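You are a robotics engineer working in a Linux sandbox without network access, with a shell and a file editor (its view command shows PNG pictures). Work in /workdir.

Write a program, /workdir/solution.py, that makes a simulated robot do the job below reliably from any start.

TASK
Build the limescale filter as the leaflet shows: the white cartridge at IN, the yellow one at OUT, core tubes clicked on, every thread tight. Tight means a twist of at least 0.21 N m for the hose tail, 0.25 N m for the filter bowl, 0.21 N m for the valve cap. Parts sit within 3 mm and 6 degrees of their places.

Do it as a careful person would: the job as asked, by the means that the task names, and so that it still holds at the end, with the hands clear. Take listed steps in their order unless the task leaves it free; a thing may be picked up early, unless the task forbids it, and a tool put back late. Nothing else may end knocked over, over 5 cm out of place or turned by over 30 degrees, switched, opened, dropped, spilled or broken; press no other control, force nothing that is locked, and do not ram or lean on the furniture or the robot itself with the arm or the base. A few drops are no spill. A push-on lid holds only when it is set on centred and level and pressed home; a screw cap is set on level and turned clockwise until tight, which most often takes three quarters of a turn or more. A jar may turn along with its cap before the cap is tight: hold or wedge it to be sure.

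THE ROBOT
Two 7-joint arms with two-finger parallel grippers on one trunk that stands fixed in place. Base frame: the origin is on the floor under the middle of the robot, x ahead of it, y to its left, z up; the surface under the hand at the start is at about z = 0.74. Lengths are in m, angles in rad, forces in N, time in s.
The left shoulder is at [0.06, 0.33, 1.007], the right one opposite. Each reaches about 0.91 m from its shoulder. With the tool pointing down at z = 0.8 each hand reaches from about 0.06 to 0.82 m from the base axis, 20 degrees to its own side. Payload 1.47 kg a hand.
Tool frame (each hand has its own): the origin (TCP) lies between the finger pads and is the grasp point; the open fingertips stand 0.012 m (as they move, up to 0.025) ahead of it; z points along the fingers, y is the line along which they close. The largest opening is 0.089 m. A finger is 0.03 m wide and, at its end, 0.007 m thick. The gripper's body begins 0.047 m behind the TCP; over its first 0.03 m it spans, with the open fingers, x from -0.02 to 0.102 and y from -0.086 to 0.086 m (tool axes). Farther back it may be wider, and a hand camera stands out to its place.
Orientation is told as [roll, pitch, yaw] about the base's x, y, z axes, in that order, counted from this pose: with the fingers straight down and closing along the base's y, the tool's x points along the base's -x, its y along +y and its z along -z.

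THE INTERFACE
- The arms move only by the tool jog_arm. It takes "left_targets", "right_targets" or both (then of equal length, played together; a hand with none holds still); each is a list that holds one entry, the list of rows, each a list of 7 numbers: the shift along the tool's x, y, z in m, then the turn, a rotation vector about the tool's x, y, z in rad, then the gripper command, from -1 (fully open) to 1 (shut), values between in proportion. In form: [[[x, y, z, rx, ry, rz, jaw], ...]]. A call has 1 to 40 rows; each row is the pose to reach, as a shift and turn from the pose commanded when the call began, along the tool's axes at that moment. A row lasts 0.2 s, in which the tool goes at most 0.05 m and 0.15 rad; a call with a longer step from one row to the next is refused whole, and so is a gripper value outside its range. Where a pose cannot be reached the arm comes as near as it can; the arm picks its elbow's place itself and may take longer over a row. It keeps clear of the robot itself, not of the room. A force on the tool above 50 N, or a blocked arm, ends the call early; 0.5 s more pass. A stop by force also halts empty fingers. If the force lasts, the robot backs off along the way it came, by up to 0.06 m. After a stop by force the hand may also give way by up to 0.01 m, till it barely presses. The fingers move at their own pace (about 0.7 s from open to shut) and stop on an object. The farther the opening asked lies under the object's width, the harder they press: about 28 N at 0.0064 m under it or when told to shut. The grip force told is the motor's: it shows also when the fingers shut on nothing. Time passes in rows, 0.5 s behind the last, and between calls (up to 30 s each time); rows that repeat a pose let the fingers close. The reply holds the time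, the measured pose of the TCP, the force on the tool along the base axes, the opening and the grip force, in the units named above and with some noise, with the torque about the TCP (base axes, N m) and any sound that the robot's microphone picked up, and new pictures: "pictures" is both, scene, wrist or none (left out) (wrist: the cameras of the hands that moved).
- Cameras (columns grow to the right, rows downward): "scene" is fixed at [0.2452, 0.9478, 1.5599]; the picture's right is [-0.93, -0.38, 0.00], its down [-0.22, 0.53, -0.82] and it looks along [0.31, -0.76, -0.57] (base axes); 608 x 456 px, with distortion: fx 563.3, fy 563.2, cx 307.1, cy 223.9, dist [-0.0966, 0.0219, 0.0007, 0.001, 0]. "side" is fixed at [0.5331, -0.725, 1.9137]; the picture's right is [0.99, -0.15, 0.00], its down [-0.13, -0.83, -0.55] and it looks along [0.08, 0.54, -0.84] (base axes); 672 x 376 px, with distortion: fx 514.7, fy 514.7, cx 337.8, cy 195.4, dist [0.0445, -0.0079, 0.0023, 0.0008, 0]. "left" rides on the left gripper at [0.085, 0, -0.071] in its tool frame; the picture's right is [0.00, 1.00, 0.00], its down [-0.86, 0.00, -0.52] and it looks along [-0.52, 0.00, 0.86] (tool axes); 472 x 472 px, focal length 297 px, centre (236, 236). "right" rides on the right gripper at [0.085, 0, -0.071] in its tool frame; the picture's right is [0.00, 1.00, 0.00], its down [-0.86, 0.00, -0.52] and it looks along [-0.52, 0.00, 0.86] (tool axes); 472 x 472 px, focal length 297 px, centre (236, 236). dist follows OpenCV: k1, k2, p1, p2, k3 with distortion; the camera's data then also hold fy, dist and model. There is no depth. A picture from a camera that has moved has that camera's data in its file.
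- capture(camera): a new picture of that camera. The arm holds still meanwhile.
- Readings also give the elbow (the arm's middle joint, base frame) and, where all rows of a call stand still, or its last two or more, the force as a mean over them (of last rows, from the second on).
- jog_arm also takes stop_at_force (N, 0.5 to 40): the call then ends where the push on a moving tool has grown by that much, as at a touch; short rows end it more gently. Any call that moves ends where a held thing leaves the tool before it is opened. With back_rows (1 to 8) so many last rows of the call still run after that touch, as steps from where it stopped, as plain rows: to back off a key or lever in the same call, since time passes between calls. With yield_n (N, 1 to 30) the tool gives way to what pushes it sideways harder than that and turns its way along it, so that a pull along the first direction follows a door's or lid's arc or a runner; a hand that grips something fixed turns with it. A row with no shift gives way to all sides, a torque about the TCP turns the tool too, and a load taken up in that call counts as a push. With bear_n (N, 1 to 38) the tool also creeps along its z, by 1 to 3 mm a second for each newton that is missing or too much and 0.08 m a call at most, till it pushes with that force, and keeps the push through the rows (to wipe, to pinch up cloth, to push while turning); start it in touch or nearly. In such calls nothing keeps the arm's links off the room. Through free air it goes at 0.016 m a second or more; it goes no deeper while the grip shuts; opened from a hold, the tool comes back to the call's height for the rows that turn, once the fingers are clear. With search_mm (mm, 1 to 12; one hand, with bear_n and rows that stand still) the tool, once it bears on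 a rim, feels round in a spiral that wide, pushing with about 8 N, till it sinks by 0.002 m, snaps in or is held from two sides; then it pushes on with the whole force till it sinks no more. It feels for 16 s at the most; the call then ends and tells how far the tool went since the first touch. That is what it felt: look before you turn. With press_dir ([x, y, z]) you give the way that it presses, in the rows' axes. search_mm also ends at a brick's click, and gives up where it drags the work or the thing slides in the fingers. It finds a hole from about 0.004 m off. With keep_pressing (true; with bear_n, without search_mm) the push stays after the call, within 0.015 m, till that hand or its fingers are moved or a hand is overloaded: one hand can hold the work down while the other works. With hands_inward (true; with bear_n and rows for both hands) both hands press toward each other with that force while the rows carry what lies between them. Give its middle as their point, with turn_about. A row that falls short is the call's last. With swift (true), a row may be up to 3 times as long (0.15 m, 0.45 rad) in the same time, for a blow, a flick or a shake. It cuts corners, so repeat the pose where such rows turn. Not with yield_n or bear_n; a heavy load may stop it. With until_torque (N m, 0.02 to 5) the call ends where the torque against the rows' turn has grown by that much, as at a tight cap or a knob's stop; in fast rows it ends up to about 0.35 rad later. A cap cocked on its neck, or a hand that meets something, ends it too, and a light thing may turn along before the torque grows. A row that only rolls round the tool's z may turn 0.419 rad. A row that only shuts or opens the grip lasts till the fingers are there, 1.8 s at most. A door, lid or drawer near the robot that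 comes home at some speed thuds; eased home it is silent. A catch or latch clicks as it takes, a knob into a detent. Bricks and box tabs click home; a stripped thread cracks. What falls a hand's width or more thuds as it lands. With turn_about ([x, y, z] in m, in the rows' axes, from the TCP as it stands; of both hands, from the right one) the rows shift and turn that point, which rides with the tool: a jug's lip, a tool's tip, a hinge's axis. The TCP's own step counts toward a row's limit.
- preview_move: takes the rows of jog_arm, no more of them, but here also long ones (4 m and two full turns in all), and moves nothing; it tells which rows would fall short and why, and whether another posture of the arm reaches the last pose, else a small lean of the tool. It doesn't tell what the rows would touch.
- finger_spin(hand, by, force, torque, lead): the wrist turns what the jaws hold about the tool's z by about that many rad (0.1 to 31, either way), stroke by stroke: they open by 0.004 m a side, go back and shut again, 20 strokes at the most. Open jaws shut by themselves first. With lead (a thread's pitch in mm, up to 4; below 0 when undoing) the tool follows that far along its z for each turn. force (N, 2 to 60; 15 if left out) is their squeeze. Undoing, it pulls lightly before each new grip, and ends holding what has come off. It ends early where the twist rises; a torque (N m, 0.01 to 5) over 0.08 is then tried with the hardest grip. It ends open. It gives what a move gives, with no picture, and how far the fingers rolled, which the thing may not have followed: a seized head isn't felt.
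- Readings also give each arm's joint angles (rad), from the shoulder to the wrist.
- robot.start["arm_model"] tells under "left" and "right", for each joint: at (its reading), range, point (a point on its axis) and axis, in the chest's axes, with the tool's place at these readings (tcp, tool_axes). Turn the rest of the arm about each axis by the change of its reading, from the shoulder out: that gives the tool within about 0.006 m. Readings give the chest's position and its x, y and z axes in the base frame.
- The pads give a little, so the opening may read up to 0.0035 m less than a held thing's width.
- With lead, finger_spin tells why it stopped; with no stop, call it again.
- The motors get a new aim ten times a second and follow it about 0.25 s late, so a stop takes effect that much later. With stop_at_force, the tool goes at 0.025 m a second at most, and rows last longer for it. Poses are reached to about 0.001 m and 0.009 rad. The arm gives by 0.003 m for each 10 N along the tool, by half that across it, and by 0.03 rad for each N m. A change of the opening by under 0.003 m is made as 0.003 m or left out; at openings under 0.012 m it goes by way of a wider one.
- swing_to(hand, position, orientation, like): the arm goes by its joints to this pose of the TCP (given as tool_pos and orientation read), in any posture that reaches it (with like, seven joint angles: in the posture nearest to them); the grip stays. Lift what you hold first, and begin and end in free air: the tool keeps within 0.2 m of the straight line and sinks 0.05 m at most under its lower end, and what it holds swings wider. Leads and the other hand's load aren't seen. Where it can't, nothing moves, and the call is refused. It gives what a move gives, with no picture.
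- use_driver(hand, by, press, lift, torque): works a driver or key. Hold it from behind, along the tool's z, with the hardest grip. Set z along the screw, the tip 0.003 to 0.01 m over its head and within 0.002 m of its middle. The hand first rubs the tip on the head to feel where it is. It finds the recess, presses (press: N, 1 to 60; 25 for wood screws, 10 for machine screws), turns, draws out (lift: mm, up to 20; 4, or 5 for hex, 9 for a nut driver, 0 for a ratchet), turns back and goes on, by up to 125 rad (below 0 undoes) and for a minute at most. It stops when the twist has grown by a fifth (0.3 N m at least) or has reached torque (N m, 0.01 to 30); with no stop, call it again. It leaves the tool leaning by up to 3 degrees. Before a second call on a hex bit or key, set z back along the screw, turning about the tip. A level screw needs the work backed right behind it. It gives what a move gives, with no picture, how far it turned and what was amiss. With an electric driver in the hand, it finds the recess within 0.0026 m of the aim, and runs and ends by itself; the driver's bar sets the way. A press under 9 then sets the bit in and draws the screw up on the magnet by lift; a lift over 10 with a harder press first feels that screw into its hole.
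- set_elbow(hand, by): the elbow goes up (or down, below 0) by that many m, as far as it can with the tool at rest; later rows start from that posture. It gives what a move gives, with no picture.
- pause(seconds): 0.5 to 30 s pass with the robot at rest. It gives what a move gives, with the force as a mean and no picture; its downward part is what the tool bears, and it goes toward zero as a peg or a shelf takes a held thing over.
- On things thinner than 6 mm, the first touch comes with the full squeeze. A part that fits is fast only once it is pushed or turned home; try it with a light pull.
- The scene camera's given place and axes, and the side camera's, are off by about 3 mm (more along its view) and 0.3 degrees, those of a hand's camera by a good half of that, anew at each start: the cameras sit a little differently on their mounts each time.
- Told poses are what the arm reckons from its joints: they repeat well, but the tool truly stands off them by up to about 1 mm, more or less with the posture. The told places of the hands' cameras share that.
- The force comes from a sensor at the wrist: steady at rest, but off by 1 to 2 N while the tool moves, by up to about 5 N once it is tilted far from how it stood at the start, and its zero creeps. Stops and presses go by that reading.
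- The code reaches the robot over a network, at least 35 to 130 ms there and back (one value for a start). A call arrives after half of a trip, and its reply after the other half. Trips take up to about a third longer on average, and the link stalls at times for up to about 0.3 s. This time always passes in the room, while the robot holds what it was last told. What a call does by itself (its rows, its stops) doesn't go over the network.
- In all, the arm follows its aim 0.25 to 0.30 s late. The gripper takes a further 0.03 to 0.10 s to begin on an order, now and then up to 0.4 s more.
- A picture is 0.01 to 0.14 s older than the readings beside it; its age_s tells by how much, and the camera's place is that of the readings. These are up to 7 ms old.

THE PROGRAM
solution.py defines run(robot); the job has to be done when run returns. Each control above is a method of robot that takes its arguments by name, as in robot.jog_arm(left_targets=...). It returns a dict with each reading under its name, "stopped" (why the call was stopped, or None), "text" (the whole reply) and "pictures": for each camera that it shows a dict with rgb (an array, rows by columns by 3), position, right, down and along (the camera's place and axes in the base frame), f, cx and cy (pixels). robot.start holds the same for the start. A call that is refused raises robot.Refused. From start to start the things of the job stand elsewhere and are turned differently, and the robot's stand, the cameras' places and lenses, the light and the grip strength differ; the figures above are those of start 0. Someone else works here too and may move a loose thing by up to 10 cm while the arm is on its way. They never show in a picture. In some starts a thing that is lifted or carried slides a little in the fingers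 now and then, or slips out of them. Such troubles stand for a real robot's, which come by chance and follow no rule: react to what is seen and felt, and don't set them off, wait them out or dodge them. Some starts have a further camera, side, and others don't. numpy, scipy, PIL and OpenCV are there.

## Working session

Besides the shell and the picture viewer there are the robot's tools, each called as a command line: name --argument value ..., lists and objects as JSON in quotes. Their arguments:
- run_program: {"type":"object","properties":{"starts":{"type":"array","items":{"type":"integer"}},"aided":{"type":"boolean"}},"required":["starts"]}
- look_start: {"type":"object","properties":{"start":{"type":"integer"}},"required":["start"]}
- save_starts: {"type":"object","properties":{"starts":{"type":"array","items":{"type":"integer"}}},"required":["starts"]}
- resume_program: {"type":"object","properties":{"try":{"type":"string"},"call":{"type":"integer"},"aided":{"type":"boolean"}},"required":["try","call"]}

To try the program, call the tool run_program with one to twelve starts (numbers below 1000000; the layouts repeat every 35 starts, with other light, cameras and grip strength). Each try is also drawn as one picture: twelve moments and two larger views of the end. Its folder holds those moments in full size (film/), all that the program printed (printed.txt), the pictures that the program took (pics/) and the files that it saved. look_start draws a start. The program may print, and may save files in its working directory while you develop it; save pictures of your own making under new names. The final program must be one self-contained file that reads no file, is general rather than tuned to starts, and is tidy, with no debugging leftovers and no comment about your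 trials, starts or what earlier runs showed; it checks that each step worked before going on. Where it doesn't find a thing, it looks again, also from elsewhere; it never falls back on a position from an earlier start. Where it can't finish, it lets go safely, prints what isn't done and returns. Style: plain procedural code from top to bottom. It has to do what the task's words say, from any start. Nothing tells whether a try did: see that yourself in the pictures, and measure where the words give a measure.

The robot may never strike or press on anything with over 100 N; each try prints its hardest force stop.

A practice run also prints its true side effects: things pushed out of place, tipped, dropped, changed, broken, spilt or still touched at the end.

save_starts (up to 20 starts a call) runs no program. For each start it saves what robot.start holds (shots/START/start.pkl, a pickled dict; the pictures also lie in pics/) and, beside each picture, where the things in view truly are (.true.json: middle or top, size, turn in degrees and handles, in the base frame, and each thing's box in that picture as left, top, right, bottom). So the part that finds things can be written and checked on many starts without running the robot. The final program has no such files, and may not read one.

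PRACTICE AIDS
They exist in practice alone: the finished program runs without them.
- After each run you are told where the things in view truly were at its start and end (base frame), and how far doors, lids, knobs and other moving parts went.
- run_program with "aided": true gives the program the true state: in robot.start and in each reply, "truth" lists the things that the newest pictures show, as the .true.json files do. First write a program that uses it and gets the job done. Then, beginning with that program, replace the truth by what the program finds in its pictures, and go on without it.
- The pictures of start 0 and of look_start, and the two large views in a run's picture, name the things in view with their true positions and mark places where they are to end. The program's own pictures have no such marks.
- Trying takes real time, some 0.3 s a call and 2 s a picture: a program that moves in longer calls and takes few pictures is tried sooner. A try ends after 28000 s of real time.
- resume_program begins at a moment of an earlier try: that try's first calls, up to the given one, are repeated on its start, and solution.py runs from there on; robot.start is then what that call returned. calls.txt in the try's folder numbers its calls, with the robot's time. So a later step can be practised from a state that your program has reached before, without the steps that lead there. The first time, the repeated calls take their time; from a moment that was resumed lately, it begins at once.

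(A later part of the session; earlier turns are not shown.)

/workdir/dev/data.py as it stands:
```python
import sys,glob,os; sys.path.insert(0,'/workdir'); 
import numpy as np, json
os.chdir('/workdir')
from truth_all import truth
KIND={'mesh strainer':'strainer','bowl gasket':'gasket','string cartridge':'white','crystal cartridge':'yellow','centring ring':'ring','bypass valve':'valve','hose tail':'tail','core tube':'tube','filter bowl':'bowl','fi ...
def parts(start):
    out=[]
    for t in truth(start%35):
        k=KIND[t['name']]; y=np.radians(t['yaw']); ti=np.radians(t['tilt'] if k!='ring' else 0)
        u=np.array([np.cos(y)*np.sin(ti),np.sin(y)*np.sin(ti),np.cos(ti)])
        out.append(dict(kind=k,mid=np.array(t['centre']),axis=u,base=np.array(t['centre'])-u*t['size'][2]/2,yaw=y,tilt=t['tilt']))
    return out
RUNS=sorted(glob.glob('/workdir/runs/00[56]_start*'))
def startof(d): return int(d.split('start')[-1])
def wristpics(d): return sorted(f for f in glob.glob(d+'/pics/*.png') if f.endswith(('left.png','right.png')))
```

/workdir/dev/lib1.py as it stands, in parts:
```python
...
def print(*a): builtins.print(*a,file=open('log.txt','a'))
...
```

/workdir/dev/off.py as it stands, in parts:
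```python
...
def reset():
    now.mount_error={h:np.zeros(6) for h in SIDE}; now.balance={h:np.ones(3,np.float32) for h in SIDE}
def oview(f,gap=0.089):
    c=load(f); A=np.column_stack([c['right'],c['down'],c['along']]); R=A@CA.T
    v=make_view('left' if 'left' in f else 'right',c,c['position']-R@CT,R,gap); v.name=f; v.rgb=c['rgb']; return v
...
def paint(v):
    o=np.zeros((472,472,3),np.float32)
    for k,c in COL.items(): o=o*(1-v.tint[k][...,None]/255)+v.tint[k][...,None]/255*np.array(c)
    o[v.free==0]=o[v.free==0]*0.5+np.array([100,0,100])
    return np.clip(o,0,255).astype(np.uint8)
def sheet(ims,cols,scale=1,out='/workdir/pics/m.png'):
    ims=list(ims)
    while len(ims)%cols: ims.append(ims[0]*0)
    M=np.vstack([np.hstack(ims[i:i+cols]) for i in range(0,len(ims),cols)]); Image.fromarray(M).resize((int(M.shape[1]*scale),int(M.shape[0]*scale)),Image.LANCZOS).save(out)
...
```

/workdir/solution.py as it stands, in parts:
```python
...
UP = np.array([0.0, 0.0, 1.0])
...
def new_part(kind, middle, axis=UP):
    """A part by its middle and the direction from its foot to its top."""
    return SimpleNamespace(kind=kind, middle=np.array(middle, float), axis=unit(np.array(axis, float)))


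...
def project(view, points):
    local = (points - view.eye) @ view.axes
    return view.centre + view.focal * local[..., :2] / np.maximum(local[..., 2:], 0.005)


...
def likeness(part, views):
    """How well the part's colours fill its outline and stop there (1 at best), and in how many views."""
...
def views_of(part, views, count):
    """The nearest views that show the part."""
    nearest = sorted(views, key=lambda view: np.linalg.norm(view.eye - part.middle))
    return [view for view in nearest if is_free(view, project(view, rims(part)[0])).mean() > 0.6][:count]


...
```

```bash
cd /workdir; ls runs/040_start524/pics | wc -l; ls runs/040_start524/pics | head -12; grep -n "def " solution.py | sed -n 1,200p | awk -F'def ' '{print $1 $2}' | cut -d'(' -f1 | tr '\n' ' '; cat dev/t89.py
```

```text
418
000_left.json
000_left.png
000_right.json
000_right.png
000_scene.json
000_scene.png
000_side.json
000_side.png
003_left.json
003_left.png
004_right.json
004_right.png
114:unit 118:turn 122:ramp 126:direction 130:tilt_of 134:across 142:spokes 150:new_part 155:foot_of 159:rims 166:on_head 171:spot_of 176:box 180:head_solids 189:tip_length 194:finger_solids 207:aim 213:project 218:fill 224:covered 233:colours 245:    hued 275:make_view 289:hide 295:from_above 307:cells_of 313:fill_grid 317:disc 322:climb 344:nearest_edges 357:is_free 363:fit_edges 398:circle 404:line 409:part_outline 437:fit_part 439:    moved 450:head_edges 467:head_outline 474:fit_head 481:finger_outline 490:fit_mount 492:    outline 508:search_head 519:    score 533:to_patch 538:patch 546:patch_size 550:stencils 565:likeness 582:views_of 588:scan 609:resting 617:attitudes 626:colour_match 637:peaks 642:resting_seeds 652:fallen_seeds 660:open_at_top 674:sharpen 685:resting_pose 696:fallen_pose 704: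    moved 717:overlap 726:solids_of 730:look_alikes 739:doubt 746:gap_under 753:candidates 765:search_parts 779:map_ground 805:command 814:reading 818:pose 824:shoulder 828:bearing 834:tool_axes 839:yaw_and_lean 845:winding 850:wound 855:wrist 862:spare_reach 866:wrist_bend 875:rows_for 886:jog 894:between 902:follow 914:shift 919:nudge 926:feel 933:stay 937:set_opening 944:look 952:skin 954:    spaced 965:hand_points 983:seated 989:surroundings 995:height_map 1005:clearance 1017:way 1044:aloft 1049:swing 1057:lift 1064:straighten 1071:mend_posture 1080:park 1090:limber_up 1097:make_way_for 1102:travel 1107:preview 1117:reachable 1130:grip_width 1134:open_width 1138:by_ends 1142:widths 1149:up_in_tool 1154:ways_down 1169:way_down 1175:straight_hold 1182:holds 1217:ease_of 1227:clearance_maps 1233:approach 1239:grips 1269:hands_for 1275:reach_to 1280:places 1307:descent 1325:hover 1353:sweep 1366:views_around 1378:nearest_hand 1382:find_head 1400:missing_kinds 1408:confirm 1422:add_parts 1436:drop_moved 1446:survey 1457:find_missing 1473:lose 1479:forget 1484:shows_outline 1489:check_neighbours 1500:see_again 1517:pieces_of 1526:see_head 1541:held_part 1547:hold_as 1552:see_gasket 1565:see_slide 1581:shows_seated 1592:upright 1596:best_grip 1614:feel_floor 1623:take 1665:ease_off 1670:release 1675:put_down 1693:take_anyhow 1697:move_to_table 1710:fetch 1729:stand_bowls_up 1738:pulled 1743:least_reach 1748:in_the_way 1756:head_grips 1772:pull_head 1795:slide_head_from 1807:bring_head_near 1828:foot_height 1832:off_by 1837:is_in 1842:holds_fast 1852:enter 1866:line_up 1876:lower_on 1893:hook_on 1900:set_on 1914:click_on 1930:settle_gasket 1958:idle_twist 1964:centre_on 1972:tighten 1991:spin 2004:screw_on 2027:fit 2056:check_hold 2066:clear_hands 2081:persist 2099:set_down_anywhere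 2109:let_go 2124:run from off import *
import glob as _g
P=sorted((f for f in _g.glob('/workdir/runs/038_start517/pics/*.png') if '/000_' not in f),key=lambda f:int(f.split('/')[-1].split('_')[0]))
reset(); F=[oview(f) for f in P[:14]]; head=search_head(F[:8]); now.fitted=[]; now.loose=[]; now.first_views=[]
for h in SIDE: head,_=fit_mount(head,[v for v in F if v.hand==h])
now.head=head; map_ground(F[:8],[]); now.candidates=[]
R=search_parts([k for k,_ in STEPS],F,[],0.55,False)
for p in R: print(p.kind,mm(p.middle),round(p.merit,2),p.sure)
print([(mm(p.middle),round(m,2)) for p,m in now.candidates if p.kind=='cap'])
V=[oview(f,0.044) for f in P[56:59]]; now.candidates=[]; now.head=np.array([0.679,0.020,head[2]])
C=search_parts(['cap'],V,[p for p in R if p.kind!='cap'],0.55,True)
print([(mm(p.middle),p.axis.round(2),round(m,2),np.round(likeness(p,V),2)) for p,m in now.candidates])
sheet([im for v in V+[F[0],F[1],F[9]] for im in (v.rgb[::-1,::-1],paint(v)[::-1,::-1])],4,0.8,'/workdir/pics/t89.png')
```

```bash
cd /workdir; cat src/e_look.py | grep -v '#D$'
```

```text
# ---------------------------------------------------------------- knowing where things are


def sweep(amount):
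    """Pictures of the whole table by both hands at once, wound by about that much; no sweep is quite like the last."""
    views, offset = [], 0.03 * (now.sweeps % 3)
    now.sweeps += 1
    for x, y in (0.45, 0.125), (0.45, 0.365), (0.68, 0.365), (0.66, 0.125):
        for hand in SIDE:
            limber_up(hand)
        goals = {hand: wound(hand, [x - offset, 0.05 + SIDE[hand] * y, 1.0], amount + 12 * offset) for hand in SIDE}
        follow({hand: way(hand, pose(hand), goals[hand]) for hand in SIDE})
        views += [look(hand) for hand in SIDE]
    return views


def views_around(hand, place, height):
    """Pictures of the place from three sides."""
    offset = place[:2] - shoulder(hand)[:2]
    spot = np.append(shoulder(hand)[:2] + offset * min(1, 0.675 / np.linalg.norm(offset)), height)
    views = []
    for amount in (0.4, 1.9, 3.4)[::1 if reading(hand, 'joint angles')[6] < -1 else -1]:
        if reachable(hand, [wound(hand, spot, amount)]):
            travel(hand, wound(hand, spot, amount))
            views.append(look(hand))
    return views


def nearest_hand(place):
    return min(SIDE, key=lambda hand: np.linalg.norm(place[:2] - shoulder(hand)[:2]))


def find_head():
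    """Finds the head and fits each hand's camera on it; returns the pictures taken."""
    now.opening = dict.fromkeys(SIDE, WIDEST)
    views = sweep(LOOKING_OUT)
    head = search_head(views)
    if head is None:
        raise Trouble('the head is not in view')
    for hand in SIDE:
        views += views_around(hand, head, 0.93 if not now.fitted else 0.96)
        hide(views, solids_of(seated(*step, head) for step in now.fitted if step[0] != 'gasket'))
        head, share = fit_mount(head, [view for view in views if view.hand == hand])
        if share < 0.4:
            raise Trouble('the head is not where it seemed to be')
    now.origin = now.origin + (head - now.head) * [1, 1, 0]
    now.head, now.head_known = head, True
    return views


def missing_kinds():
    """The parts that are neither fitted, nor held, nor known to stand anywhere."""
    kinds = [kind for kind, socket in STEPS if (kind, socket) not in now.fitted]
    for part in now.loose + [held for held in now.held.values() if held]:
        kinds.remove(part.kind)
    return kinds


def confirm(part, fallen):
    """Corrects the part's pose from close pictures; tells whether they show it."""
    views = views_around(nearest_hand(part.middle), part.middle, 0.95)
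    hide(views, surroundings(part))
    guesses = [resting_pose(part.kind, part.middle, views, 16)]
    if fallen:
        hide(views, look_alikes(part.kind) + surroundings(part)[len(head_solids(now.head)):])
        guesses.append(fallen_pose(part.kind, part.middle, views))
    seen, merit = max(((seen, merit - doubt(seen)) for seen, merit in guesses), key=lambda guess: guess[1])
    if merit > 0.7:
        part.middle, part.axis = seen.middle, seen.axis
    return merit > 0.7


def add_parts(views, least, fallen):
    """Adds the missing parts that the pictures show; a doubtful one is first looked at from close by."""
    refuted = []
    for _ in range(4):
        known = now.loose + now.phantoms + refuted + [seated(*step) for step in now.fitted]
        found = search_parts(missing_kinds(), views, known, least, fallen)
        now.loose += found
        doubted = [part for part in found if not part.sure and not confirm(part, fallen)]
        now.loose = [part for part in now.loose if not any(part is other for other in doubted)]
        refuted += doubted
        if not doubted:
            return


def drop_moved(views):
    """Forgets the parts that the pictures no longer show in their places."""
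    for part in now.loose:
        hide(views, look_alikes(part.kind) + surroundings(part)[len(head_solids(now.head)):])
        near = views_of(part, views, 3)
        seen, merit = sharpen(part, near)
        if len(near) > 1 and (merit < 0.6 or np.linalg.norm(seen.middle - part.middle) > 0.004):
            now.loose = [other for other in now.loose if other is not part]


def survey():
    """Finds the head, the parts and the free table."""
    now.loose, now.first_views = [], []
    views = find_head()
    map_ground(views[:8], [])
    add_parts(views, least=0.55, fallen=False)
    map_ground(views[:8], surroundings())
    hide(views, surroundings())
    now.first_views = [] if missing_kinds() else views


def find_missing():
    """Looks for lost parts: around the place where one was last seen, then all over the table."""
    views, place, now.lost_at = [], now.lost_at, None
    if missing_kinds() and place is not None:
        views = views_around(nearest_hand(place), place, 0.97)
        drop_moved(views)
        add_parts(views, least=0.75, fallen=True)
    for amount, least in (LOOKING_OUT, 0.75), (LOOKING_BACK, 0.55):
        if missing_kinds():
            views += sweep(amount)
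            drop_moved(views)
            add_parts(views, least, fallen=True)
    if missing_kinds():  # the next search rules no place out
        now.first_views, now.phantoms = [], []


def lose(part):
    """Marks the part as one that has to be looked for."""
    now.loose = [other for other in now.loose if other is not part]
    now.lost_at = part.middle


def forget(part, why):
    lose(part)
    raise Trouble(f'the {part.kind} {why}')


def shows_outline(view, part):
    """Whether the picture has edges where the part should have them, as it does even where glare hides its colour."""
    return fit_part(part, [view], [0.002, 0.002, 0.001], [0.05] * 3)[1] > 0.5


def check_neighbours(view, place, but=None):
    """Makes sure that the parts near the place still are where they were."""
    for part in now.loose:
        if part is not but and np.linalg.norm((part.middle - place)[:2]) < 0.13:
            hide([view], surroundings(part))
            value, share = likeness(scan([part], [view], 6)[0], [view])
            if share > 0.7 and value < 0.12 and not shows_outline(view, part):
                forget(part, 'has been moved')
    hide([view], [])


def see_again(part, view):
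    """Corrects the part's pose from a close picture; tells whether it has hardly changed."""
    distance = np.linalg.norm(part.middle - view.eye)
    others = surroundings(part)[2:]
    hide([view], [solid for solid in others if np.linalg.norm(solid.mean(axis=0) - view.eye) < distance])
    if likeness(part, [view])[1] < 0.2:
        return True
    starts = [new_part(part.kind, part.middle + [x, y, 0], part.axis) for x, y in 0.004 * spokes(6)]
    seen, merit = max((sharpen(start, [view]) for start in [part, scan([part], [view], 10)[0], *starts]),
                      key=lambda guess: guess[1])
    if merit < 0.45 and not shows_outline(view, seen):
        forget(part, 'is not where it was')
    same = np.linalg.norm(seen.middle - part.middle) < 0.005 and seen.axis @ part.axis > 0.985
    part.middle, part.axis = seen.middle, seen.axis
    return same


def pieces_of(part):
    """The part as convex solids; a gasket's hole is left open."""
    if part.kind != 'gasket':
        return solids_of([part])
    outer = rims(part).reshape(2, -1, 3)
    wall = np.concatenate([outer, part.middle + 0.79 * (outer - part.middle)])
    return list(np.concatenate([wall, np.roll(wall, 1, axis=1)]).transpose(1, 0, 2))


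def see_head(view, socket):
    """Corrects the head's place from a close picture, most exactly at this socket; small corrections are likelier."""
    parts = now.loose + [seated(*step) for step in now.fitted if step[0] != 'gasket']
    hide([view], solids_of(parts) + (pieces_of(held_part(view.hand)) if now.held[view.hand] else []))
    near, far, spot = (5, 4, 3, 2, 1.5), (16, 12, 8, 6, 4, 3, 2, 1.5), spot_of(socket, now.head)
    guesses = [fit_head(now.head, [view], 0.002, near), fit_head(now.head, [view], 0.006, far)]
    if max(share for _, share in guesses) < 0.25:
        now.head_known = False
        raise Trouble('the head is not where it was')
    guesses += [fit_head(now.head + [x, y, 0], [view], 0.002, near, socket) for x, y in [(0, 0), *0.003 * spokes(6)]]
    guesses = [fit_head(head, [view], 0.001, (2, 1.5), socket) for head, _ in guesses]
    now.head = guesses[np.argmax([share - 0.2 * ramp(np.linalg.norm(spot_of(socket, head) - spot), 0, 0.004)
                                  for head, share in guesses])][0]


def held_part(hand):
    """The part in the hand, in the base frame."""
    (point, axes), held = pose(hand), now.held[hand]
    return new_part(held.kind, point + axes @ held.middle, axes @ held.axis)


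def hold_as(hand, part):
    point, axes = pose(hand)
    now.held[hand] = new_part(part.kind, (part.middle - point) @ axes, part.axis @ axes)


def see_gasket(view):
    """Corrects the held gasket's pose: the grip may shift it, and tilt it about the wall by which it is held."""
    view.free[:-22] = 1
    part, axes = held_part(view.hand), pose(view.hand)[1]
    lever = axes[:, 1] * now.held[view.hand].middle[1]
    starts = [new_part('gasket', part.middle + tilt @ lever - lever, tilt @ part.axis)
              for tilt in map(turn, np.linspace(-0.15, 0.15, 7)[:, None] * axes[:, 0])]
    seen, share = max((fit_part(start, [view], [0.0015, 0.001, 0.0007], [0.03, 0.02, 0.002], frame=axes)
                       for start in starts), key=lambda guess: guess[1] + likeness(guess[0], [view])[0])
    if share > 0.4:
        hold_as(view.hand, seen)


def see_slide(view):
    """Follows the held part if it has slid or turned in the fingers; a long one may swing far out between the pads."""
    view.free[:-22] = 1
    part, (point, axes), guesses = held_part(view.hand), pose(view.hand), []
    pad = point + 0.012 * axes[:, 2]
    for slide, angle in product(np.arange(5) * 0.003, np.arange(-4, 5) * 0.22 if LENGTH[part.kind] > 0.06 else [0]):
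        tilt, swung = turn(angle * axes[:, 1]), angle != 0
        start = new_part(part.kind, pad + tilt @ (part.middle - slide * UP - pad), tilt @ part.axis)
        seen, share = fit_part(start, [view], [0.003 if swung else 0.0002, 0.0005, 0.002],
                               [0.003, 0.06 if swung else 0.03, 0.003], frame=axes)
        guesses.append((share + likeness(seen, [view])[0] - (0.3 if swung else 0.1 * (slide > 0)), seen))
    _, seen = max(guesses, key=lambda guess: guess[0])
    if np.linalg.norm(seen.middle - part.middle) > 0.0025 or seen.axis @ part.axis < np.cos(0.05):
        hold_as(view.hand, seen)


def shows_seated(view, kind, socket):
    """Whether the picture shows the part in its seat."""
    hide([view], head_solids(now.head)[2:] if kind == 'gasket' else [])
    part = seated(kind, socket)
    seen, share = fit_part(part, [view], [0.0005, 0.0005, 0.002], [0.005] * 3)
    return share + likeness(seen, [view])[0] > (1.27 if kind == 'gasket' else 0.7)
```

```bash
cd /workdir; sed -n 226,305p solution.py; sed -n 530,800p solution.py; cat dev/off.py | head -60
```

```text
    image = np.zeros(view.image.shape[:2], np.uint8)
    for solid in solids:
        if ((solid - view.eye) @ view.axes[:, 2]).max() > 0.01:
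            fill(image, project(view, solid), 1)
    return cv2.dilate(image, np.ones((2 * margin + 1,) * 2, np.uint8)) > 0


def colours(rgb, hand, clear, height):
    """For each colour of the job, how much each pixel has it, from 0 to 255, in a picture taken from this height."""
    image = cv2.GaussianBlur(rgb.astype(np.float32) / 255, (0, 0), 0.8)
    red, green, blue = cv2.split(image)
    table = (green > 1.03 * red) & (green > 1.1 * blue) & (green < 1.5 * blue) & (green > 0.25)
    if table.sum() > 15000:
        seen = np.median(image[table][::20], axis=0)
        now.balance[hand] = (np.array([0.78, 1.0, 0.81]) * seen[1] / seen).astype(np.float32)
    image = image * (1 + (now.balance[hand] - 1) * ramp(green, 1.0, 0.6)[..., None]) + 0.02  # highlights stay white
    hue, saturation, value = cv2.split(cv2.cvtColor(image, cv2.COLOR_RGB2HSV))
    hue = (hue + 40) % 360 - 40

    def hued(low, high, soft):
        return ramp(hue, low - soft, low + soft) * ramp(hue, high + soft, high - soft)

    leafy = hued(85, 165, 10) * ramp(saturation, 0.08, 0.15)
    plain = ramp(saturation, 0.36, 0.24) * (1 - leafy)
    # Brightness counts against that of the mat nearby; the table is about twice as bright.
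    least = image.min(axis=2)
    level, ground = (least / (1 + 0.8 * leafy))[4::8, 4::8], (clear & (saturation < 0.35))[4::8, 4::8]
    level = np.where(ground, level, np.percentile(level[ground], 40) if ground.any() else 0.3)
    level = cv2.blur(ndimage.percentile_filter(level, 35, 15).astype(np.float32), (5, 5))
    gain = least / cv2.resize(np.clip(level, 0.17, 0.42), least.shape[::-1])
    lit = value * (cv2.blur(leafy, (121, 121)) + 0.1) / (cv2.blur(leafy * value, (121, 121)) + 0.05)
    warm = hued(16, 66, 5) * ramp(saturation, 0.22, 0.42) * ramp(value, 0.08, 0.14)
    nearby = (int(7.5 / max(height - MAT - 0.03, 0.1)),) * 2
    glint = ramp(value, 0.89, 0.95) * (1 - leafy) * ramp(cv2.blur(warm, nearby), 0.04, 0.12)
    tint = {
        'red': hued(-22, 14, 4) * ramp(saturation, 0.3, 0.5) * ramp(value, 0.08, 0.14),
        'warm': np.maximum(warm, 0.8 * glint),
        'green': leafy * np.maximum(ramp(saturation, 0.27, 0.36) * ramp(lit, 0.7, 0.9), ramp(lit, 1.15, 1.3)),
        'blue': hued(200, 245, 6) * ramp(saturation, 0.38, 0.52),
        'glass': np.maximum(hued(170, 240, 10) * ramp(saturation, 0.07, 0.14), 0.6 * plain * ramp(gain, 1.5, 2)),
        'white': plain * ramp(gain, 1.15, 1.7),
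        'grey': plain * np.maximum(ramp(gain, 1.1, 1.4), ramp(cv2.blur(leafy, (31, 31)), 0.2, 0.4)),
        'mat': plain * ramp(gain, 1.6, 1.3),
        'table': leafy,
        'any': np.ones_like(gain),
    }
    return {name: np.round(255 * share).astype(np.uint8) for name, share in tint.items()}


def make_view(hand, picture, position, rotation, gap):
    """A hand camera's picture with its geometry, its colours and the pixels that the fingers leave clear."""
    left, _, right = np.linalg.svd(np.column_stack([picture['right'], picture['down'], picture['along']]))
    view = SimpleNamespace(hand=hand, told=(np.array(picture['position']), left @ right), focal=picture['f'],
                           centre=np.array([picture['cx'], picture['cy']]) - 0.5, tool=(position, rotation),
                           image=cv2.GaussianBlur(picture['rgb'].astype(np.float32), (0, 0), 0.6))
    aim(view, now.mount_error[hand])
    view.clear = ~covered(view, [position + solid @ rotation.T for solid in finger_solids(gap)], 3)
    view.clear[-22:] = False
    view.tint = colours(picture['rgb'], hand, view.clear, view.eye[2])
    view.free = view.clear.astype(np.float32)
    return view


def hide(views, solids):
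    """Leaves out of the views what these solids cover."""
    for view in views:
        view.free = (view.clear & ~covered(view, solids, 2)).astype(np.float32)


def from_above(views, colour, height, votes_against=0):
    """The share of the views that show the colour at each cell of the grid at this height."""
    total, count = np.zeros(GRID, np.float32), np.full(GRID, votes_against, np.float32)
    for view in views:
        lens = np.array([[view.focal, 0, view.centre[0]], [0, view.focal, view.centre[1]], [0, 0, 1]])
        plane = np.column_stack([[0, CELL, 0], [CELL, 0, 0], np.append(CORNER, height) - view.eye])
        for target, image in (total, view.tint[colour] * view.free), (count, view.free):
            target += cv2.warpPerspective(image, lens @ view.axes.T @ plane, GRID[::-1],
                                          flags=cv2.INTER_LINEAR | cv2.WARP_INVERSE_MAP)
    return total / 255 / np.maximum(count, 0.5)

# ---------------------------------------------------------------- finding the parts


def to_patch(view, middle, points):
    """Where points show in a patch of the picture around the middle, in mm at the middle's distance."""
    return (project(view, points) - project(view, middle)) * ((middle - view.eye) @ view.axes[:, 2]) / view.focal * 1000


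def patch(view, middle, half, image):
    """The part of an image that lies within so many mm around the middle."""
    scale = view.focal / max((middle - view.eye) @ view.axes[:, 2], 0.01) / 1000
    corner = project(view, middle) - scale * half
    return cv2.warpAffine(image, np.array([[scale, 0, corner[0]], [0, scale, corner[1]]]), (2 * half + 1,) * 2,
                          flags=cv2.INTER_LINEAR | cv2.WARP_INVERSE_MAP)


def patch_size(kind):
    return int(1150 * np.hypot(RADIUS[kind], LENGTH[kind] / 2)) + 6


def stencils(part, view):
    """In a patch around the part: the pixels of each of its cylinders, and a band around them all."""
    shape, half, foot = SHAPE[part.kind], patch_size(part.kind), foot_of(part)
    label, height = np.zeros((2 * half + 1,) * 2, np.uint8), (view.eye - foot) @ part.axis
    pixels = to_patch(view, part.middle, rims(part)) + half
    for index in sorted(range(len(shape)), key=lambda i: -abs(shape[i][1] + shape[i][2] - 2 * height)):
        fill(label, pixels[index], index + 1)
    bore = BORES.get(part.kind, (0, 0))[int(height > 0)]
    if bore and not 0 < height < LENGTH[part.kind]:
        hole = foot + part.axis * LENGTH[part.kind] * (height > 0) + bore * SPOKES @ across(part.axis)
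        fill(label, to_patch(view, part.middle, hole) + half, 0 if part.kind == 'gasket' else 9)
    band = (cv2.dilate(label, np.ones((9, 9), np.uint8)) > 0) & (label == 0)
    return [(label == index + 1).astype(np.float32) for index in range(len(shape))], band.astype(np.float32)


def likeness(part, views):
    """How well the part's colours fill its outline and stop there (1 at best), and in how many views."""
    half, total, count = patch_size(part.kind), 0.0, 0.0
    for view in views:
        insides, band = stencils(part, view)
        free, value, weights = patch(view, part.middle, half, view.free), 0.0, 1e-6
        for inside, (_, _, _, colour) in zip(insides, SHAPE[part.kind]):
            tint = patch(view, part.middle, half, view.tint[colour]) * free / 255
            area = np.vdot(inside, free)
            weight = area ** 0.5 * (0.5 if colour == 'grey' else 1)
            value += weight * (np.vdot(inside, tint) / (area + 1) - np.vdot(band, tint) / (np.vdot(band, free) + 1))
            weights += weight
        share = (np.vdot(sum(insides), free) / (sum(insides).sum() + 1)) ** 2
        total, count = total + share * value / weights, count + share
    return float(total / (count + 0.05)), float(count)


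def views_of(part, views, count):
    """The nearest views that show the part."""
    nearest = sorted(views, key=lambda view: np.linalg.norm(view.eye - part.middle))
    return [view for view in nearest if is_free(view, project(view, rims(part)[0])).mean() > 0.6][:count]


def scan(poses, views, span):
    """Each pose shifted by up to span mm on the level to where it explains the most; the best come first."""
    kind, middle = poses[0].kind, poses[0].middle
    shifts = box(*[np.arange(-span, span + 1, 1 + span // 15) / 1000] * 2, [0])
    half, play = patch_size(kind), int(1.3 * span) + 16
    colours_of_kind = [solid[3] for solid in SHAPE[kind]]
    scores = np.zeros((len(poses), len(shifts)))
    for view in views:
        evidence = {colour: patch(view, middle, half + play, view.tint[colour] * view.free / 255 - 0.4 * view.free)
                    for colour in colours_of_kind}
        for score, part in zip(scores, poses):
            insides, band = stencils(part, view)
            band *= 600 * RADIUS[kind] * LENGTH[kind] * 1000 / (band.sum() + 1) / len(insides)
            match = sum(cv2.matchTemplate(evidence[colour], inside - band, cv2.TM_CCORR)
                        * (0.4 if colour == 'grey' else 1) for inside, colour in zip(insides, colours_of_kind))
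            spots = (to_patch(view, middle, part.middle + shifts) + play).astype(np.float32)
            score += cv2.remap(match, spots[None], None, cv2.INTER_LINEAR, borderMode=cv2.BORDER_REPLICATE)[0]
    order = np.argsort(-scores.max(axis=1))
    return [new_part(kind, poses[i].middle + shifts[scores[i].argmax()], poses[i].axis) for i in order]


def resting(kind, place, axis, raised=0):
    """A part that rests at this place in this attitude, so far above the floor."""
    part = new_part(kind, [place[0], place[1], 0], axis)
    points = rims(part).reshape(-1, 3)
    part.middle[2] = (now.floor[cells_of(points)] - points[:, 2]).max() + raised
    return part


def attitudes(kind):
    """The directions in which a part's axis may come to rest."""
    if kind in ('gasket', 'ring'):
        return [UP]
    ends = 1 if kind in EITHER_WAY_UP else 2
    tilts = [np.pi / 2] + [1.92] * (kind == 'tail')
    return [UP, -UP][:ends] + [direction(yaw, tilt) for yaw in np.arange(8 * ends) * np.pi / 8 for tilt in tilts]


def colour_match(kind, views, height):
    """For each cell, how well the views agree on the kind's first colour at this height, over about its width."""
    radius, _, _, colour = SHAPE[kind][0]
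    outer = disc(radius + 0.008).astype(np.float32)
    distance = CELL * np.hypot(*(np.indices(outer.shape) - len(outer) // 2))
    inner = ((distance <= radius) & (distance >= (kind == 'gasket') * 0.022)).astype(np.float32)
    kernel = inner / inner.sum() - 1.2 * (outer - inner) / (outer - inner).sum()
    share = from_above(views, colour, height, votes_against=colour == 'warm')  # wood and print have that colour, too
    return cv2.filter2D(share ** 1.5, -1, kernel) * now.area


def peaks(match, count):
    cells = np.argwhere((match == cv2.dilate(match, disc(0.022))) & (match > 0.03))
    return sorted(map(tuple, cells), key=lambda cell: -match[cell])[:count]


def resting_seeds(kind, views, count):
    """Places where such a part may stand or lie on the floor."""
    radius, low, high, _ = SHAPE[kind][0]
    base = (TABLE + MAT) / 2
    heights = [0.014] if kind == 'gasket' else [0.8 * low + 0.2 * high, high]
    standing = np.mean([colour_match(kind, views, base + height) for height in heights], axis=0)
    match = np.maximum(standing, colour_match(kind, views, base + min(radius, high)))
    return [CORNER + CELL * np.array(cell) for cell in peaks(match, count)]


def fallen_seeds(kind, views, count):
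    """Points at any height where such a part may have come to rest."""
    heights = np.arange(MAT, 0.83, 0.008)
    matches = np.array([colour_match(kind, views, height) for height in heights])
    return [np.append(CORNER + CELL * np.array(cell), heights[matches[:, cell[0], cell[1]].argmax()])
            for cell in peaks(matches.max(axis=0), count)]


def open_at_top(part, views):
    """Whether the pictures show the dark opening of a cap or tube at the end that is taken for its top."""
    bore, around, evidence = BORES[part.kind][0], SPOKES @ across(part.axis), 0.0
    shade = 0.3 if part.kind == 'cap' else 0.2  # a closed end may be this much darker than its rim
    for view, end in product(views, (-1, 1)):
        centre = part.middle + end * part.axis * LENGTH[part.kind] / 2
        facing = end * unit(view.eye - centre) @ part.axis
        pixels = project(view, centre + np.array([0.6 * bore * around, (bore + RADIUS[part.kind]) / 2 * around]))
        if facing > max(0.3, 0.002 / bore) and is_free(view, pixels[1]).all():
            inside, wall = cv2.remap(view.image, pixels.astype(np.float32), None, cv2.INTER_LINEAR).mean(axis=2)
            evidence += end * facing * (np.clip(1 - np.median(inside / (wall + 1)), 0, 2.5 * shade) - shade)
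    return evidence > 0.03


def sharpen(part, views, free=False):
    """The part fitted to the edges, and its merit by colour and edges together; a free part is not on the floor."""
    uneven = free or np.ptp(now.floor[cells_of(part.middle + 1.3 * (rims(part) - part.middle))]) > 0.001
    tilt = 0.1 if free or 0.7 < tilt_of(part.axis) < 2.5 or (uneven and part.kind == 'ring') else 0.002
    pitch = 0.003 if not uneven and len(SHAPE[part.kind]) == 1 and abs(part.axis[2]) < 0.02 else tilt
    part, share = fit_part(part, views, [0.002, 0.002, 0.001 if uneven else 0.0002], [pitch, pitch, tilt])
    if part.kind in ('cap', 'tube') and open_at_top(part, views):
        part, share = fit_part(new_part(part.kind, part.middle, -part.axis), views, [0.001, 0.001, 0.0001], [0.002] * 3)
    return part, likeness(part, views)[0] + 0.5 * share - 0.1 * (part.axis[2] < -0.7)


def resting_pose(kind, place, views, span):
    """The likeliest pose of such a part on the floor within span mm of the place, and its merit."""
    views, guesses = views_of(resting(kind, place, UP), views, 5), [((resting(kind, place, UP), 0.0), 0)]
    for raised in (0, STICKS) if kind == 'gasket' else (0,):
        poses = scan([resting(kind, place, axis, raised) for axis in attitudes(kind)], views, span)[:4]
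        if max(likeness(part, views)[0] for part in poses) > 0.15:
            poses = scan([resting(kind, part.middle, part.axis, raised) for part in poses], views, 6)[:3]
            guesses += [(sharpen(part, views), bonus) for part, bonus in zip(poses, (0.08, 0.03, 0))]
    return max(guesses, key=lambda guess: guess[0][1] + guess[1])[0]


def fallen_pose(kind, point, views):
    """The likeliest pose of such a part near the point in any attitude, and its merit, a little less for that."""
    _, low, high, _ = SHAPE[kind][0]
    views, guesses = views_of(new_part(kind, point), views, 4), [(new_part(kind, point), 0.0)]
    axes = [direction(2 * np.pi * step / count, ring * np.pi / 6)
            for ring, count in enumerate([1, 6, 12, 16, 12, 6, 1][:4 if kind in EITHER_WAY_UP else 7])
            for step in range(count)]

    def moved(part, changes):
        return new_part(kind, part.middle + changes[:3], part.axis + changes[3:] @ across(part.axis))

    poses = [new_part(kind, point + (LENGTH[kind] - low - high) / 2 * axis, axis) for axis in axes]
    for part in scan(poses, views, 28)[:4]:
        if likeness(part, views)[0] > 0.1:
            changes, _ = climb(lambda changes: likeness(moved(part, changes), views)[0], np.zeros(5),
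                               [0.005] * 3 + [0.2] * 2, 3)
            seen, merit = sharpen(moved(part, changes), views, free=True)
            guesses.append((seen, merit - 0.1 - 30 * max(TABLE - 0.002 - rims(seen)[..., 2].min(), 0)))
    return max(guesses, key=lambda guess: guess[1])


def overlap(one, other):
    """Whether two parts would take up the same room."""
    steps = np.linspace(-1, 1, 7)[:, None]
    spines = [part.middle + steps * max(LENGTH[part.kind] / 2 - RADIUS[part.kind], 0) * part.axis
              for part in (one, other)]
    distance = np.linalg.norm(spines[0][:, None] - spines[1], axis=2).min()
    return distance < max(RADIUS[one.kind], RADIUS[other.kind]) + 0.003


def solids_of(parts):
    return [solid for part in parts for solid in rims(part)]


def look_alikes(kind):
    """The pieces of the head that have colours like this kind's: its ports and the plate's rim, or all of it."""
    solids, (x0, x1, y0, y1) = head_solids(now.head), PLATE_SIDES
    strips = [box([x0, x1], [y0, BLOCK_SIDES[2]], [MAT]), box([x0, x1], [BLOCK_SIDES[3], y1], [MAT]),
              box([x0, BLOCK_SIDES[0]], [y0, y1], [MAT]), box([BLOCK_SIDES[1], x1], [y0, y1], [MAT])]
    return {'warm': solids[2:5], 'white': [on_head(strip, now.head) for strip in strips],
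            'glass': solids}.get(SHAPE[kind][0][3], [])


def doubt(part):
    """What speaks against a part here: that the place looked like it from the first, or else that it has toppled."""
    if now.first_views:
        return max(likeness(part, views_of(part, now.first_views, 4))[0] - 0.1, 0)
    return 0.25 * (LENGTH[part.kind] > 0.06 and part.kind != 'bowl' and tilt_of(part.axis) > 0.7)


def gap_under(part, heights):
    """How far the part would float over what could bear it."""
    ends = rims(part).reshape(-1, 2, len(SPOKES), 3)
    points = np.concatenate([ends, ends.mean(axis=1, keepdims=True)], axis=1)
    return (points[..., 2] - heights[cells_of(points)]).min()


def candidates(kind, views, known, count, fallen):
    """Poses and merits of so many things that may be parts of this kind, on the floor or fallen anywhere."""
    hide(views, head_solids(now.head) + solids_of(known))
    guesses = [resting_pose(kind, place, views, 28) for place in resting_seeds(kind, views, count)]
    if fallen:
        hide(views, look_alikes(kind) + solids_of(known))
        guesses += [fallen_pose(kind, point, views) for point in fallen_seeds(kind, views, count)]
    heights = cv2.dilate(height_map() - now.clutter.astype(np.float32), disc(0.008))
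    return [(part, merit - doubt(part) - ramp(gap_under(part, heights), 0.01, 0.03))
            for part, merit in guesses if merit > 0.5]


def search_parts(kinds, views, known, least, fallen):
    """Finds parts of the listed kinds, other than the known ones; the clear ones then make way for the rest."""
    missing, found = list(kinds), []
    for enough, count in (0.95, 2), (0.75, 4), (0.55, 8):
        guesses = [guess for kind in sorted(set(missing)) if enough >= least for guess in
                   candidates(kind, views, known + found, count * missing.count(kind), fallen and count > 2)]
        for part, merit in sorted(guesses, key=lambda guess: -guess[1]):
            if merit > enough and part.kind in missing and not any(overlap(part, other) for other in known + found):
                missing.remove(part.kind)
                found.append(part)
                part.sure = merit > 0.8 and len(views_of(part, views, 2)) == 2
    return found


def map_ground(views, solids):
    """Maps the bare table, the floor's height, where parts may be, and how high other things may rise."""
    hide(views, solids)
    table, mat = from_above(views, 'table', TABLE), from_above(views, 'mat', MAT)
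    now.bare = cv2.morphologyEx((table > 0.4).astype(np.uint8), cv2.MORPH_OPEN, disc(0.006))
    top, board = np.zeros(GRID, np.uint8), np.zeros(GRID, np.uint8)
    fill(top, cv2.findNonZero(now.bare)[:, 0], 1)
    labels, _ = ndimage.label(cv2.morphologyEx(top * (mat > 0.5), cv2.MORPH_OPEN, disc(0.004)))
    dark = labels == np.bincount(labels[labels > 0]).argmax()
    fill(board, cv2.boxPoints(cv2.minAreaRect(cv2.findNonZero(dark.astype(np.uint8)))), 1)
    board = cv2.dilate(board, disc(0.004))
    now.floor = np.where(board, MAT, TABLE)
    now.bare[board > 0] = 0
    ground = board | now.bare
    now.inland = CELL * ndimage.distance_transform_edt(top)
    seen = from_above(views, 'any', TABLE) > 0.5
    unseen = ~seen & (now.inland > 0.03).any(axis=0)
    now.area = cv2.erode(top | unseen, disc(0.012)) * cv2.morphologyEx(ground | unseen, cv2.MORPH_CLOSE, disc(0.07))
    other = top * (1 - ground) * seen
    other = cv2.dilate(cv2.morphologyEx(other, cv2.MORPH_OPEN, disc(0.024)), disc(0.016)) * other
    now.clutter = 2.5 * CELL * ndimage.distance_transform_edt(1 - ground) * other

import sys,time; sys.path.insert(0,'/workdir/dev')
from data import *; from vis0 import load; from PIL import Image
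import glob as _g
SRC=''.join(l if not l.rstrip().endswith('#D') or 'now.candidates' in l or 'part.merit =' in l or 'now.ends' in l else '\n' for f in sorted(_g.glob('/workdir/src/*.py')) for l in open(f))
exec(compile(SRC,'sol','exec'))
CT=np.array([0.085,0,-0.071]); CA=np.array([[0,1,0],[-0.857,0,-0.515],[-0.515,0,0.857]]).T
def reset():
    now.mount_error={h:np.zeros(6) for h in SIDE}; now.balance={h:np.ones(3,np.float32) for h in SIDE}
def oview(f,gap=0.089):
    c=load(f); A=np.column_stack([c['right'],c['down'],c['along']]); R=A@CA.T
    v=make_view('left' if 'left' in f else 'right',c,c['position']-R@CT,R,gap); v.name=f; v.rgb=c['rgb']; return v
COL=dict(table=(0,70,0),mat=(50,50,50),grey=(130,130,130),white=(255,255,255),glass=(0,200,220),red=(255,0,0),warm=(255,170,0),green=(0,255,0),blue=(0,0,255))
def paint(v):
    o=np.zeros((472,472,3),np.float32)
    for k,c in COL.items(): o=o*(1-v.tint[k][...,None]/255)+v.tint[k][...,None]/255*np.array(c)
    o[v.free==0]=o[v.free==0]*0.5+np.array([100,0,100])
    return np.clip(o,0,255).astype(np.uint8)
def sheet(ims,cols,scale=1,out='/workdir/pics/m.png'):
    ims=list(ims)
    while len(ims)%cols: ims.append(ims[0]*0)
    M=np.vstack([np.hstack(ims[i:i+cols]) for i in range(0,len(ims),cols)]); Image.fromarray(M).resize((int(M.shape[1]*scale),int(M.shape[0]*scale)),Image.LANCZOS).save(out)
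NM={'white':'white cartridge','yellow':'yellow cartridge'}
def crop(v,parts,size=150,tint=False,pad=1.5):
    p=parts[0]; uv=project(v,rims(p)).reshape(-1,2); m=(uv.min(0)+uv.max(0))/2; h=(uv.max(0)-uv.min(0)).max()/2*pad+4; z=size/2/h
    M=np.array([[-z,0,size/2+z*m[0]],[0,-z,size/2+z*m[1]]])
    im=cv2.warpAffine(paint(v) if tint else (255*(v.rgb/255.)**0.75).astype(np.uint8),M,(size,size),flags=cv2.INTER_CUBIC)
    for p,col in zip(parts,[(255,0,255),(0,255,255),(255,255,0)]):
        q,_,w=part_outline(p,v)
        for a in q[w>0]@M[:,:2].T+M[:,2]: cv2.circle(im,tuple((a*16).round().astype(int)),9,col,-1,cv2.LINE_AA,4)
    return im
def best_views(p,V,n):
    W=[v for v in V if likeness(p,[v])[1]>0.5]; W.sort(key=lambda v:np.linalg.norm(v.eye-p.middle)); return (W+V)[:n]
def setup(s):
    d=[d for d in RUNS if startof(d)==s][0]; reset(); V=[oview(f) for f in wristpics(d)]; S=V[:10]
    head=search_head(S)
    for h in SIDE: now.head,_=fit_mount(head,[v for v in V if v.hand==h])
    now.candidates=[]; map_ground(S,[]); hide(V,head_solids(now.head))
    return V,S,[new_part(NM.get(t['kind'],t['kind']),t['mid'],t['axis']) for t in parts(s) if t['kind']!='head']
import pickle,gzip
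def at(run,n):
    """state and view at capture n of a run"""
    d=_g.glob(f'/workdir/runs/{run}')[0]; st=sorted(f for f in _g.glob(d+'/st/*.pkl') if int(f[-8:-4])<n)
    if st: vars(now).update(pickle.load(gzip.open(st[-1])))
    vars(now).update(pickle.load(open(f'{d}/lk/{n:04d}.pkl','rb')))
    f=sorted((f for f in _g.glob(f'{d}/pics/*.png') if '/000_' not in f),key=lambda f:int(f.split('/')[-1].split('_')[0]))[caps(run).index(n)]; hand='left' if 'left' in f else 'right'; c=load(f)
    v=make_view(hand,c,*pose(hand),float(reading(hand,'finger_gap'))); v.rgb=c['rgb']; v.name=f; v.pose=pose(hand); return v
def mm(v): return np.round(np.asarray(v,float)*1000,1)
def caps(run): return sorted(int(f[-8:-4]) for f in _g.glob(f'/workdir/runs/{run}/lk/*.pkl'))
```

```bash
cd /workdir; cat > dev/t90.py <<'E'
from off import *
import glob as _g, sys
out=[]
for run,xy in (('040_start524',(0.64,0.282)),('040_start517',(0.69,0.332)),('038_start517',(0.69,0.332))):
    P=sorted((f for f in _g.glob(f'/workdir/runs/{run}/pics/*.png') if '/000_' not in f),key=lambda f:int(f.split('/')[-1].split('_')[0]))
    reset(); F=[oview(f) for f in P[:8]]
    part=new_part('gasket',np.array([*xy,0.757]),UP)
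    for v in views_of(part,F,4):
        c=project(v,part.middle[None])[0].astype(int)
        x0,y0=np.clip(c-60,0,472-120)
        print(run,v.hand,c,likeness(part,[v]),v.rgb[c[1],c[0]])
        out+= [cv2.resize(v.rgb[y0:y0+120,x0:x0+120],(236,236)),cv2.resize(paint(v)[y0:y0+120,x0:x0+120],(236,236))]
    while len(out)%8: out.append(np.zeros((236,236,3),np.uint8))
sheet(out,8,1.0,'/workdir/pics/t90.png')
E
cd dev && sh -c 'cd ..; cp solution.py /tmp/keep_final.py'; timeout 100 python3 t90.py
```

```text
040_start524 left [121  48] (0.23192009329795837, 0.9982134699821472) [61 48 42]
040_start524 left [341 136] (0.24791793525218964, 0.997974693775177) [50 39 36]
040_start524 left [ 63 233] (0.06617636978626251, 0.9978249073028564) [71 57 48]
040_start524 left [325 283] (0.16880571842193604, 0.9976204633712769) [57 44 39]
040_start517 left [156 123] (0.39071938395500183, 0.9979434013366699) [55 41 38]
040_start517 left [375 183] (0.4168640375137329, 0.9979392290115356) [28 16 13]
040_start517 left [ 94 276] (0.1076933741569519, 0.559953510761261) [127 102  64]
038_start517 left [156 123] (0.3761666715145111, 0.9979434013366699) [55 41 37]
038_start517 left [376 182] (0.43689605593681335, 0.997930645942688) [31 21 15]
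038_start517 left [ 94 277] (0.08414993435144424, 0.5331540107727051) [104  78  46]
```

View /workdir/pics/t90.png

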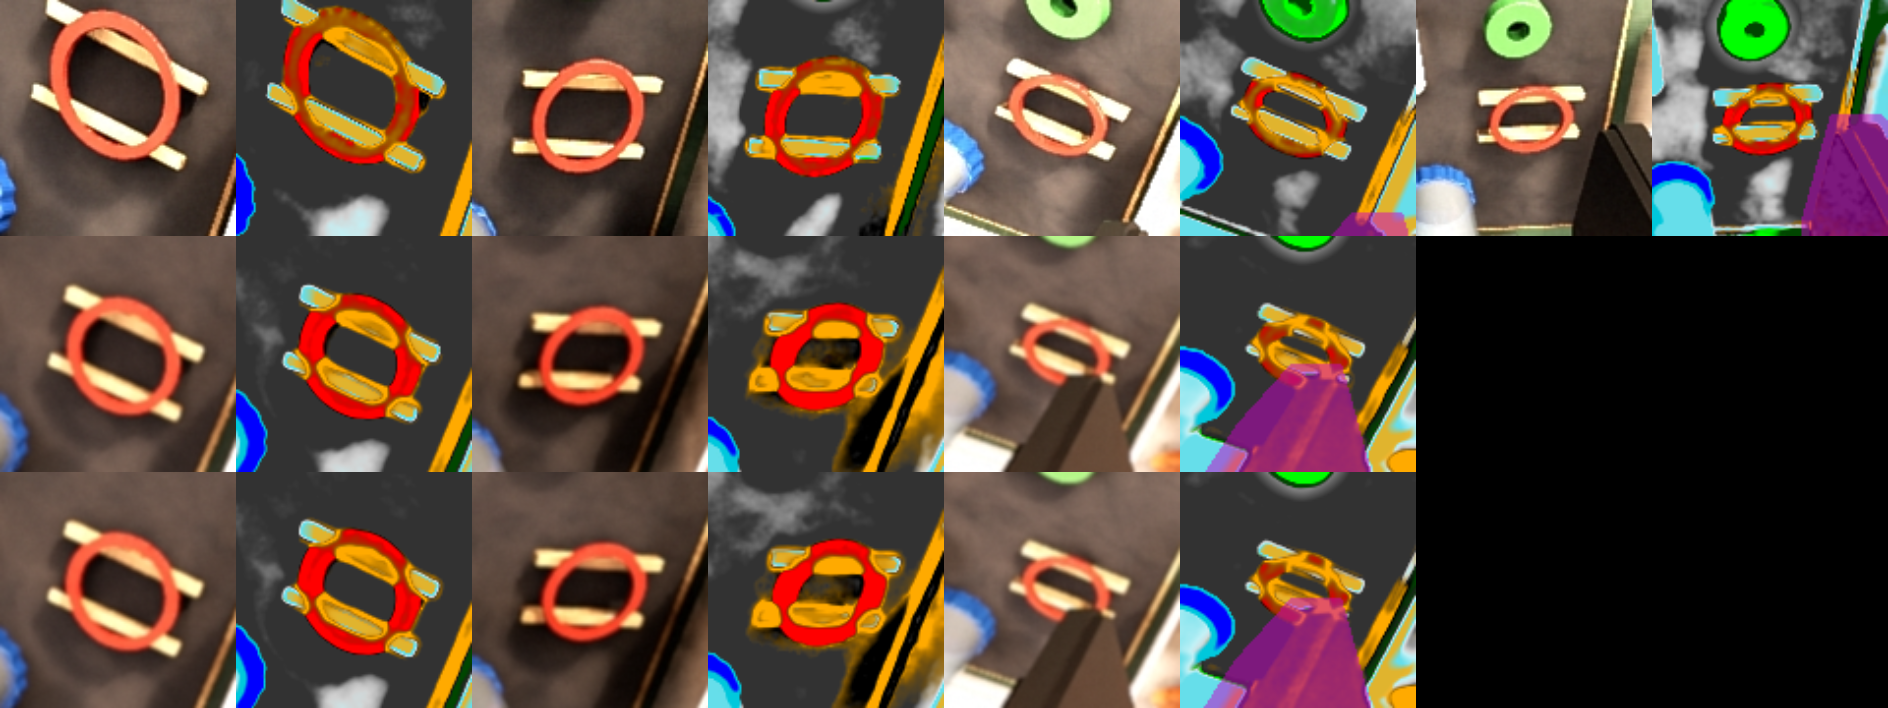

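```bash
cd /workdir; grep -n "gasket" solution.py | sed -n 1,20p; grep -n "^STICKS\|^MAT\|^TABLE" solution.py; sed -n 405,448p solution.py
```

```text
21:STICKS = 0.008  # the gaskets lie ready on sticks of this height
29:    'gasket': [(0.028, 0, 0.004, 'red')],
37:BORES = {'cap': (0.0105, 0), 'tail': (0.0128, 0.004), 'gasket': (0.02245, 0.02245), 'tube': (0.0035, 0),
39:EITHER_WAY_UP = ('valve', 'gasket', 'white cartridge', 'yellow cartridge', 'ring')
67:    'gasket': Fitting(None, 0.0012, [0.800], 0.7965, BLOCK, 0),
82:    ('gasket', 'IN neck'), ('gasket', 'OUT neck'), ('tube', 'IN neck'), ('tube', 'OUT neck'),
560:        fill(label, to_patch(view, part.middle, hole) + half, 0 if part.kind == 'gasket' else 9)
619:    if kind in ('gasket', 'ring'):
631:    inner = ((distance <= radius) & (distance >= (kind == 'gasket') * 0.022)).astype(np.float32)
646:    heights = [0.014] if kind == 'gasket' else [0.8 * low + 0.2 * high, high]
688:    for raised in (0, STICKS) if kind == 'gasket' else (0,):
1131:    return 0.0108 if kind == 'gasket' else 2 * FITTING[kind].grip[0]
1135:    return grip_width(kind) + (0.012 if kind == 'gasket' else 0.016)
1176:    """The part in the tool frame when it is held upright in the usual way; a gasket is held by its wall."""
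1178:    return new_part(kind, [0, 0.0226 * (kind == 'gasket'), middle], -UP)
1188:    if kind == 'gasket':
1241:    maps, found = clearance_maps(part) - 0.001 * (part.kind == 'gasket'), []
1262:            drawback += 2 * closing[0] ** 2 * (part.kind == 'gasket')  # along its sticks, the fingers rest on both
1310:    A gasket's free side is dipped behind the neck first and drawn against it; then the held side swings down.
1313:    if held.kind != 'gasket':
20:TABLE, MAT, BLOCK = 0.740, 0.747, 0.781  # heights of the table, the mat and the head's top
21:STICKS = 0.008  # the gaskets lie ready on sticks of this height
    start, end = np.array(start), np.array(end)
    return start + np.linspace(0.08, 0.92, count)[:, None] * (end - start), np.tile(unit(end - start), (count, 1))


def part_outline(part, view):
    """The part's rims and sides in the picture, with no weight where the part itself hides them."""
    foot, shape = foot_of(part), SHAPE[part.kind]
    height = (view.eye - foot) @ part.axis
    toward = view.eye - foot - height * part.axis
    distance = np.linalg.norm(toward) + 1e-9
    frame = np.array([toward / distance, np.cross(part.axis, toward / distance), part.axis])
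    pieces = []
    for radius, low, high, colour in shape:
        chamfer, rounding = min(0.0005, (high - low) / 8), 0.0015 * (colour == 'glass')
        x = min(radius / distance, 1) * radius
        y = np.sqrt(radius ** 2 - x ** 2)
        pieces += [circle((0, 0, low + chamfer), radius), circle((0, 0, high - chamfer), radius - rounding)]
        pieces += [line([x, side * y, low], [x, side * y, high], int((high - low) / 0.002) + 1) for side in (1, -1)]
    pieces += [circle((0, 0, z), bore) for z, bore in zip((0, LENGTH[part.kind]), BORES.get(part.kind, ())) if bore]
    points, along = (np.vstack(column) for column in zip(*pieces))
    rays, seen = np.array([distance, 0, height]) - points, np.ones(len(points))
    for radius, low, high, _ in shape:
        a, b = (rays[:, :2] ** 2).sum(axis=1) + 1e-12, (points[:, :2] * rays[:, :2]).sum(axis=1)
        square = b * b - a * ((points[:, :2] ** 2).sum(axis=1) - (radius - 2e-4) ** 2)
        root = np.sqrt(np.maximum(square, 0))
        ends = (np.array([[low + 6e-4], [high - 6e-4]]) - points[:, 2]) / (rays[:, 2] + 1e-12)
        enter = np.maximum(np.maximum((-b - root) / a, ends.min(axis=0)), 0)
        seen[(square > 0) & (enter < np.minimum((root - b) / a, ends.max(axis=0)))] = 0
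    points = foot + points @ frame
    return project(view, points), project(view, points + 1e-4 * along @ frame), seen


def fit_part(part, views, shift_spread, tilt_spread, reaches=(4, 3, 2, 1.5), frame=np.eye(3)):
    """The part, shifted and turned along the frame's axes onto the pictures' edges, and the share that fits."""
    def moved(changes):
        return new_part(part.kind, part.middle + frame @ changes[:3], turn(frame @ changes[3:]) @ part.axis)

    changes, share = fit_edges(views, lambda changes, view: part_outline(moved(changes), view),
                               [*shift_spread, *tilt_spread], reaches)
    return moved(changes), share


# ---------------------------------------------------------------- finding the head
```

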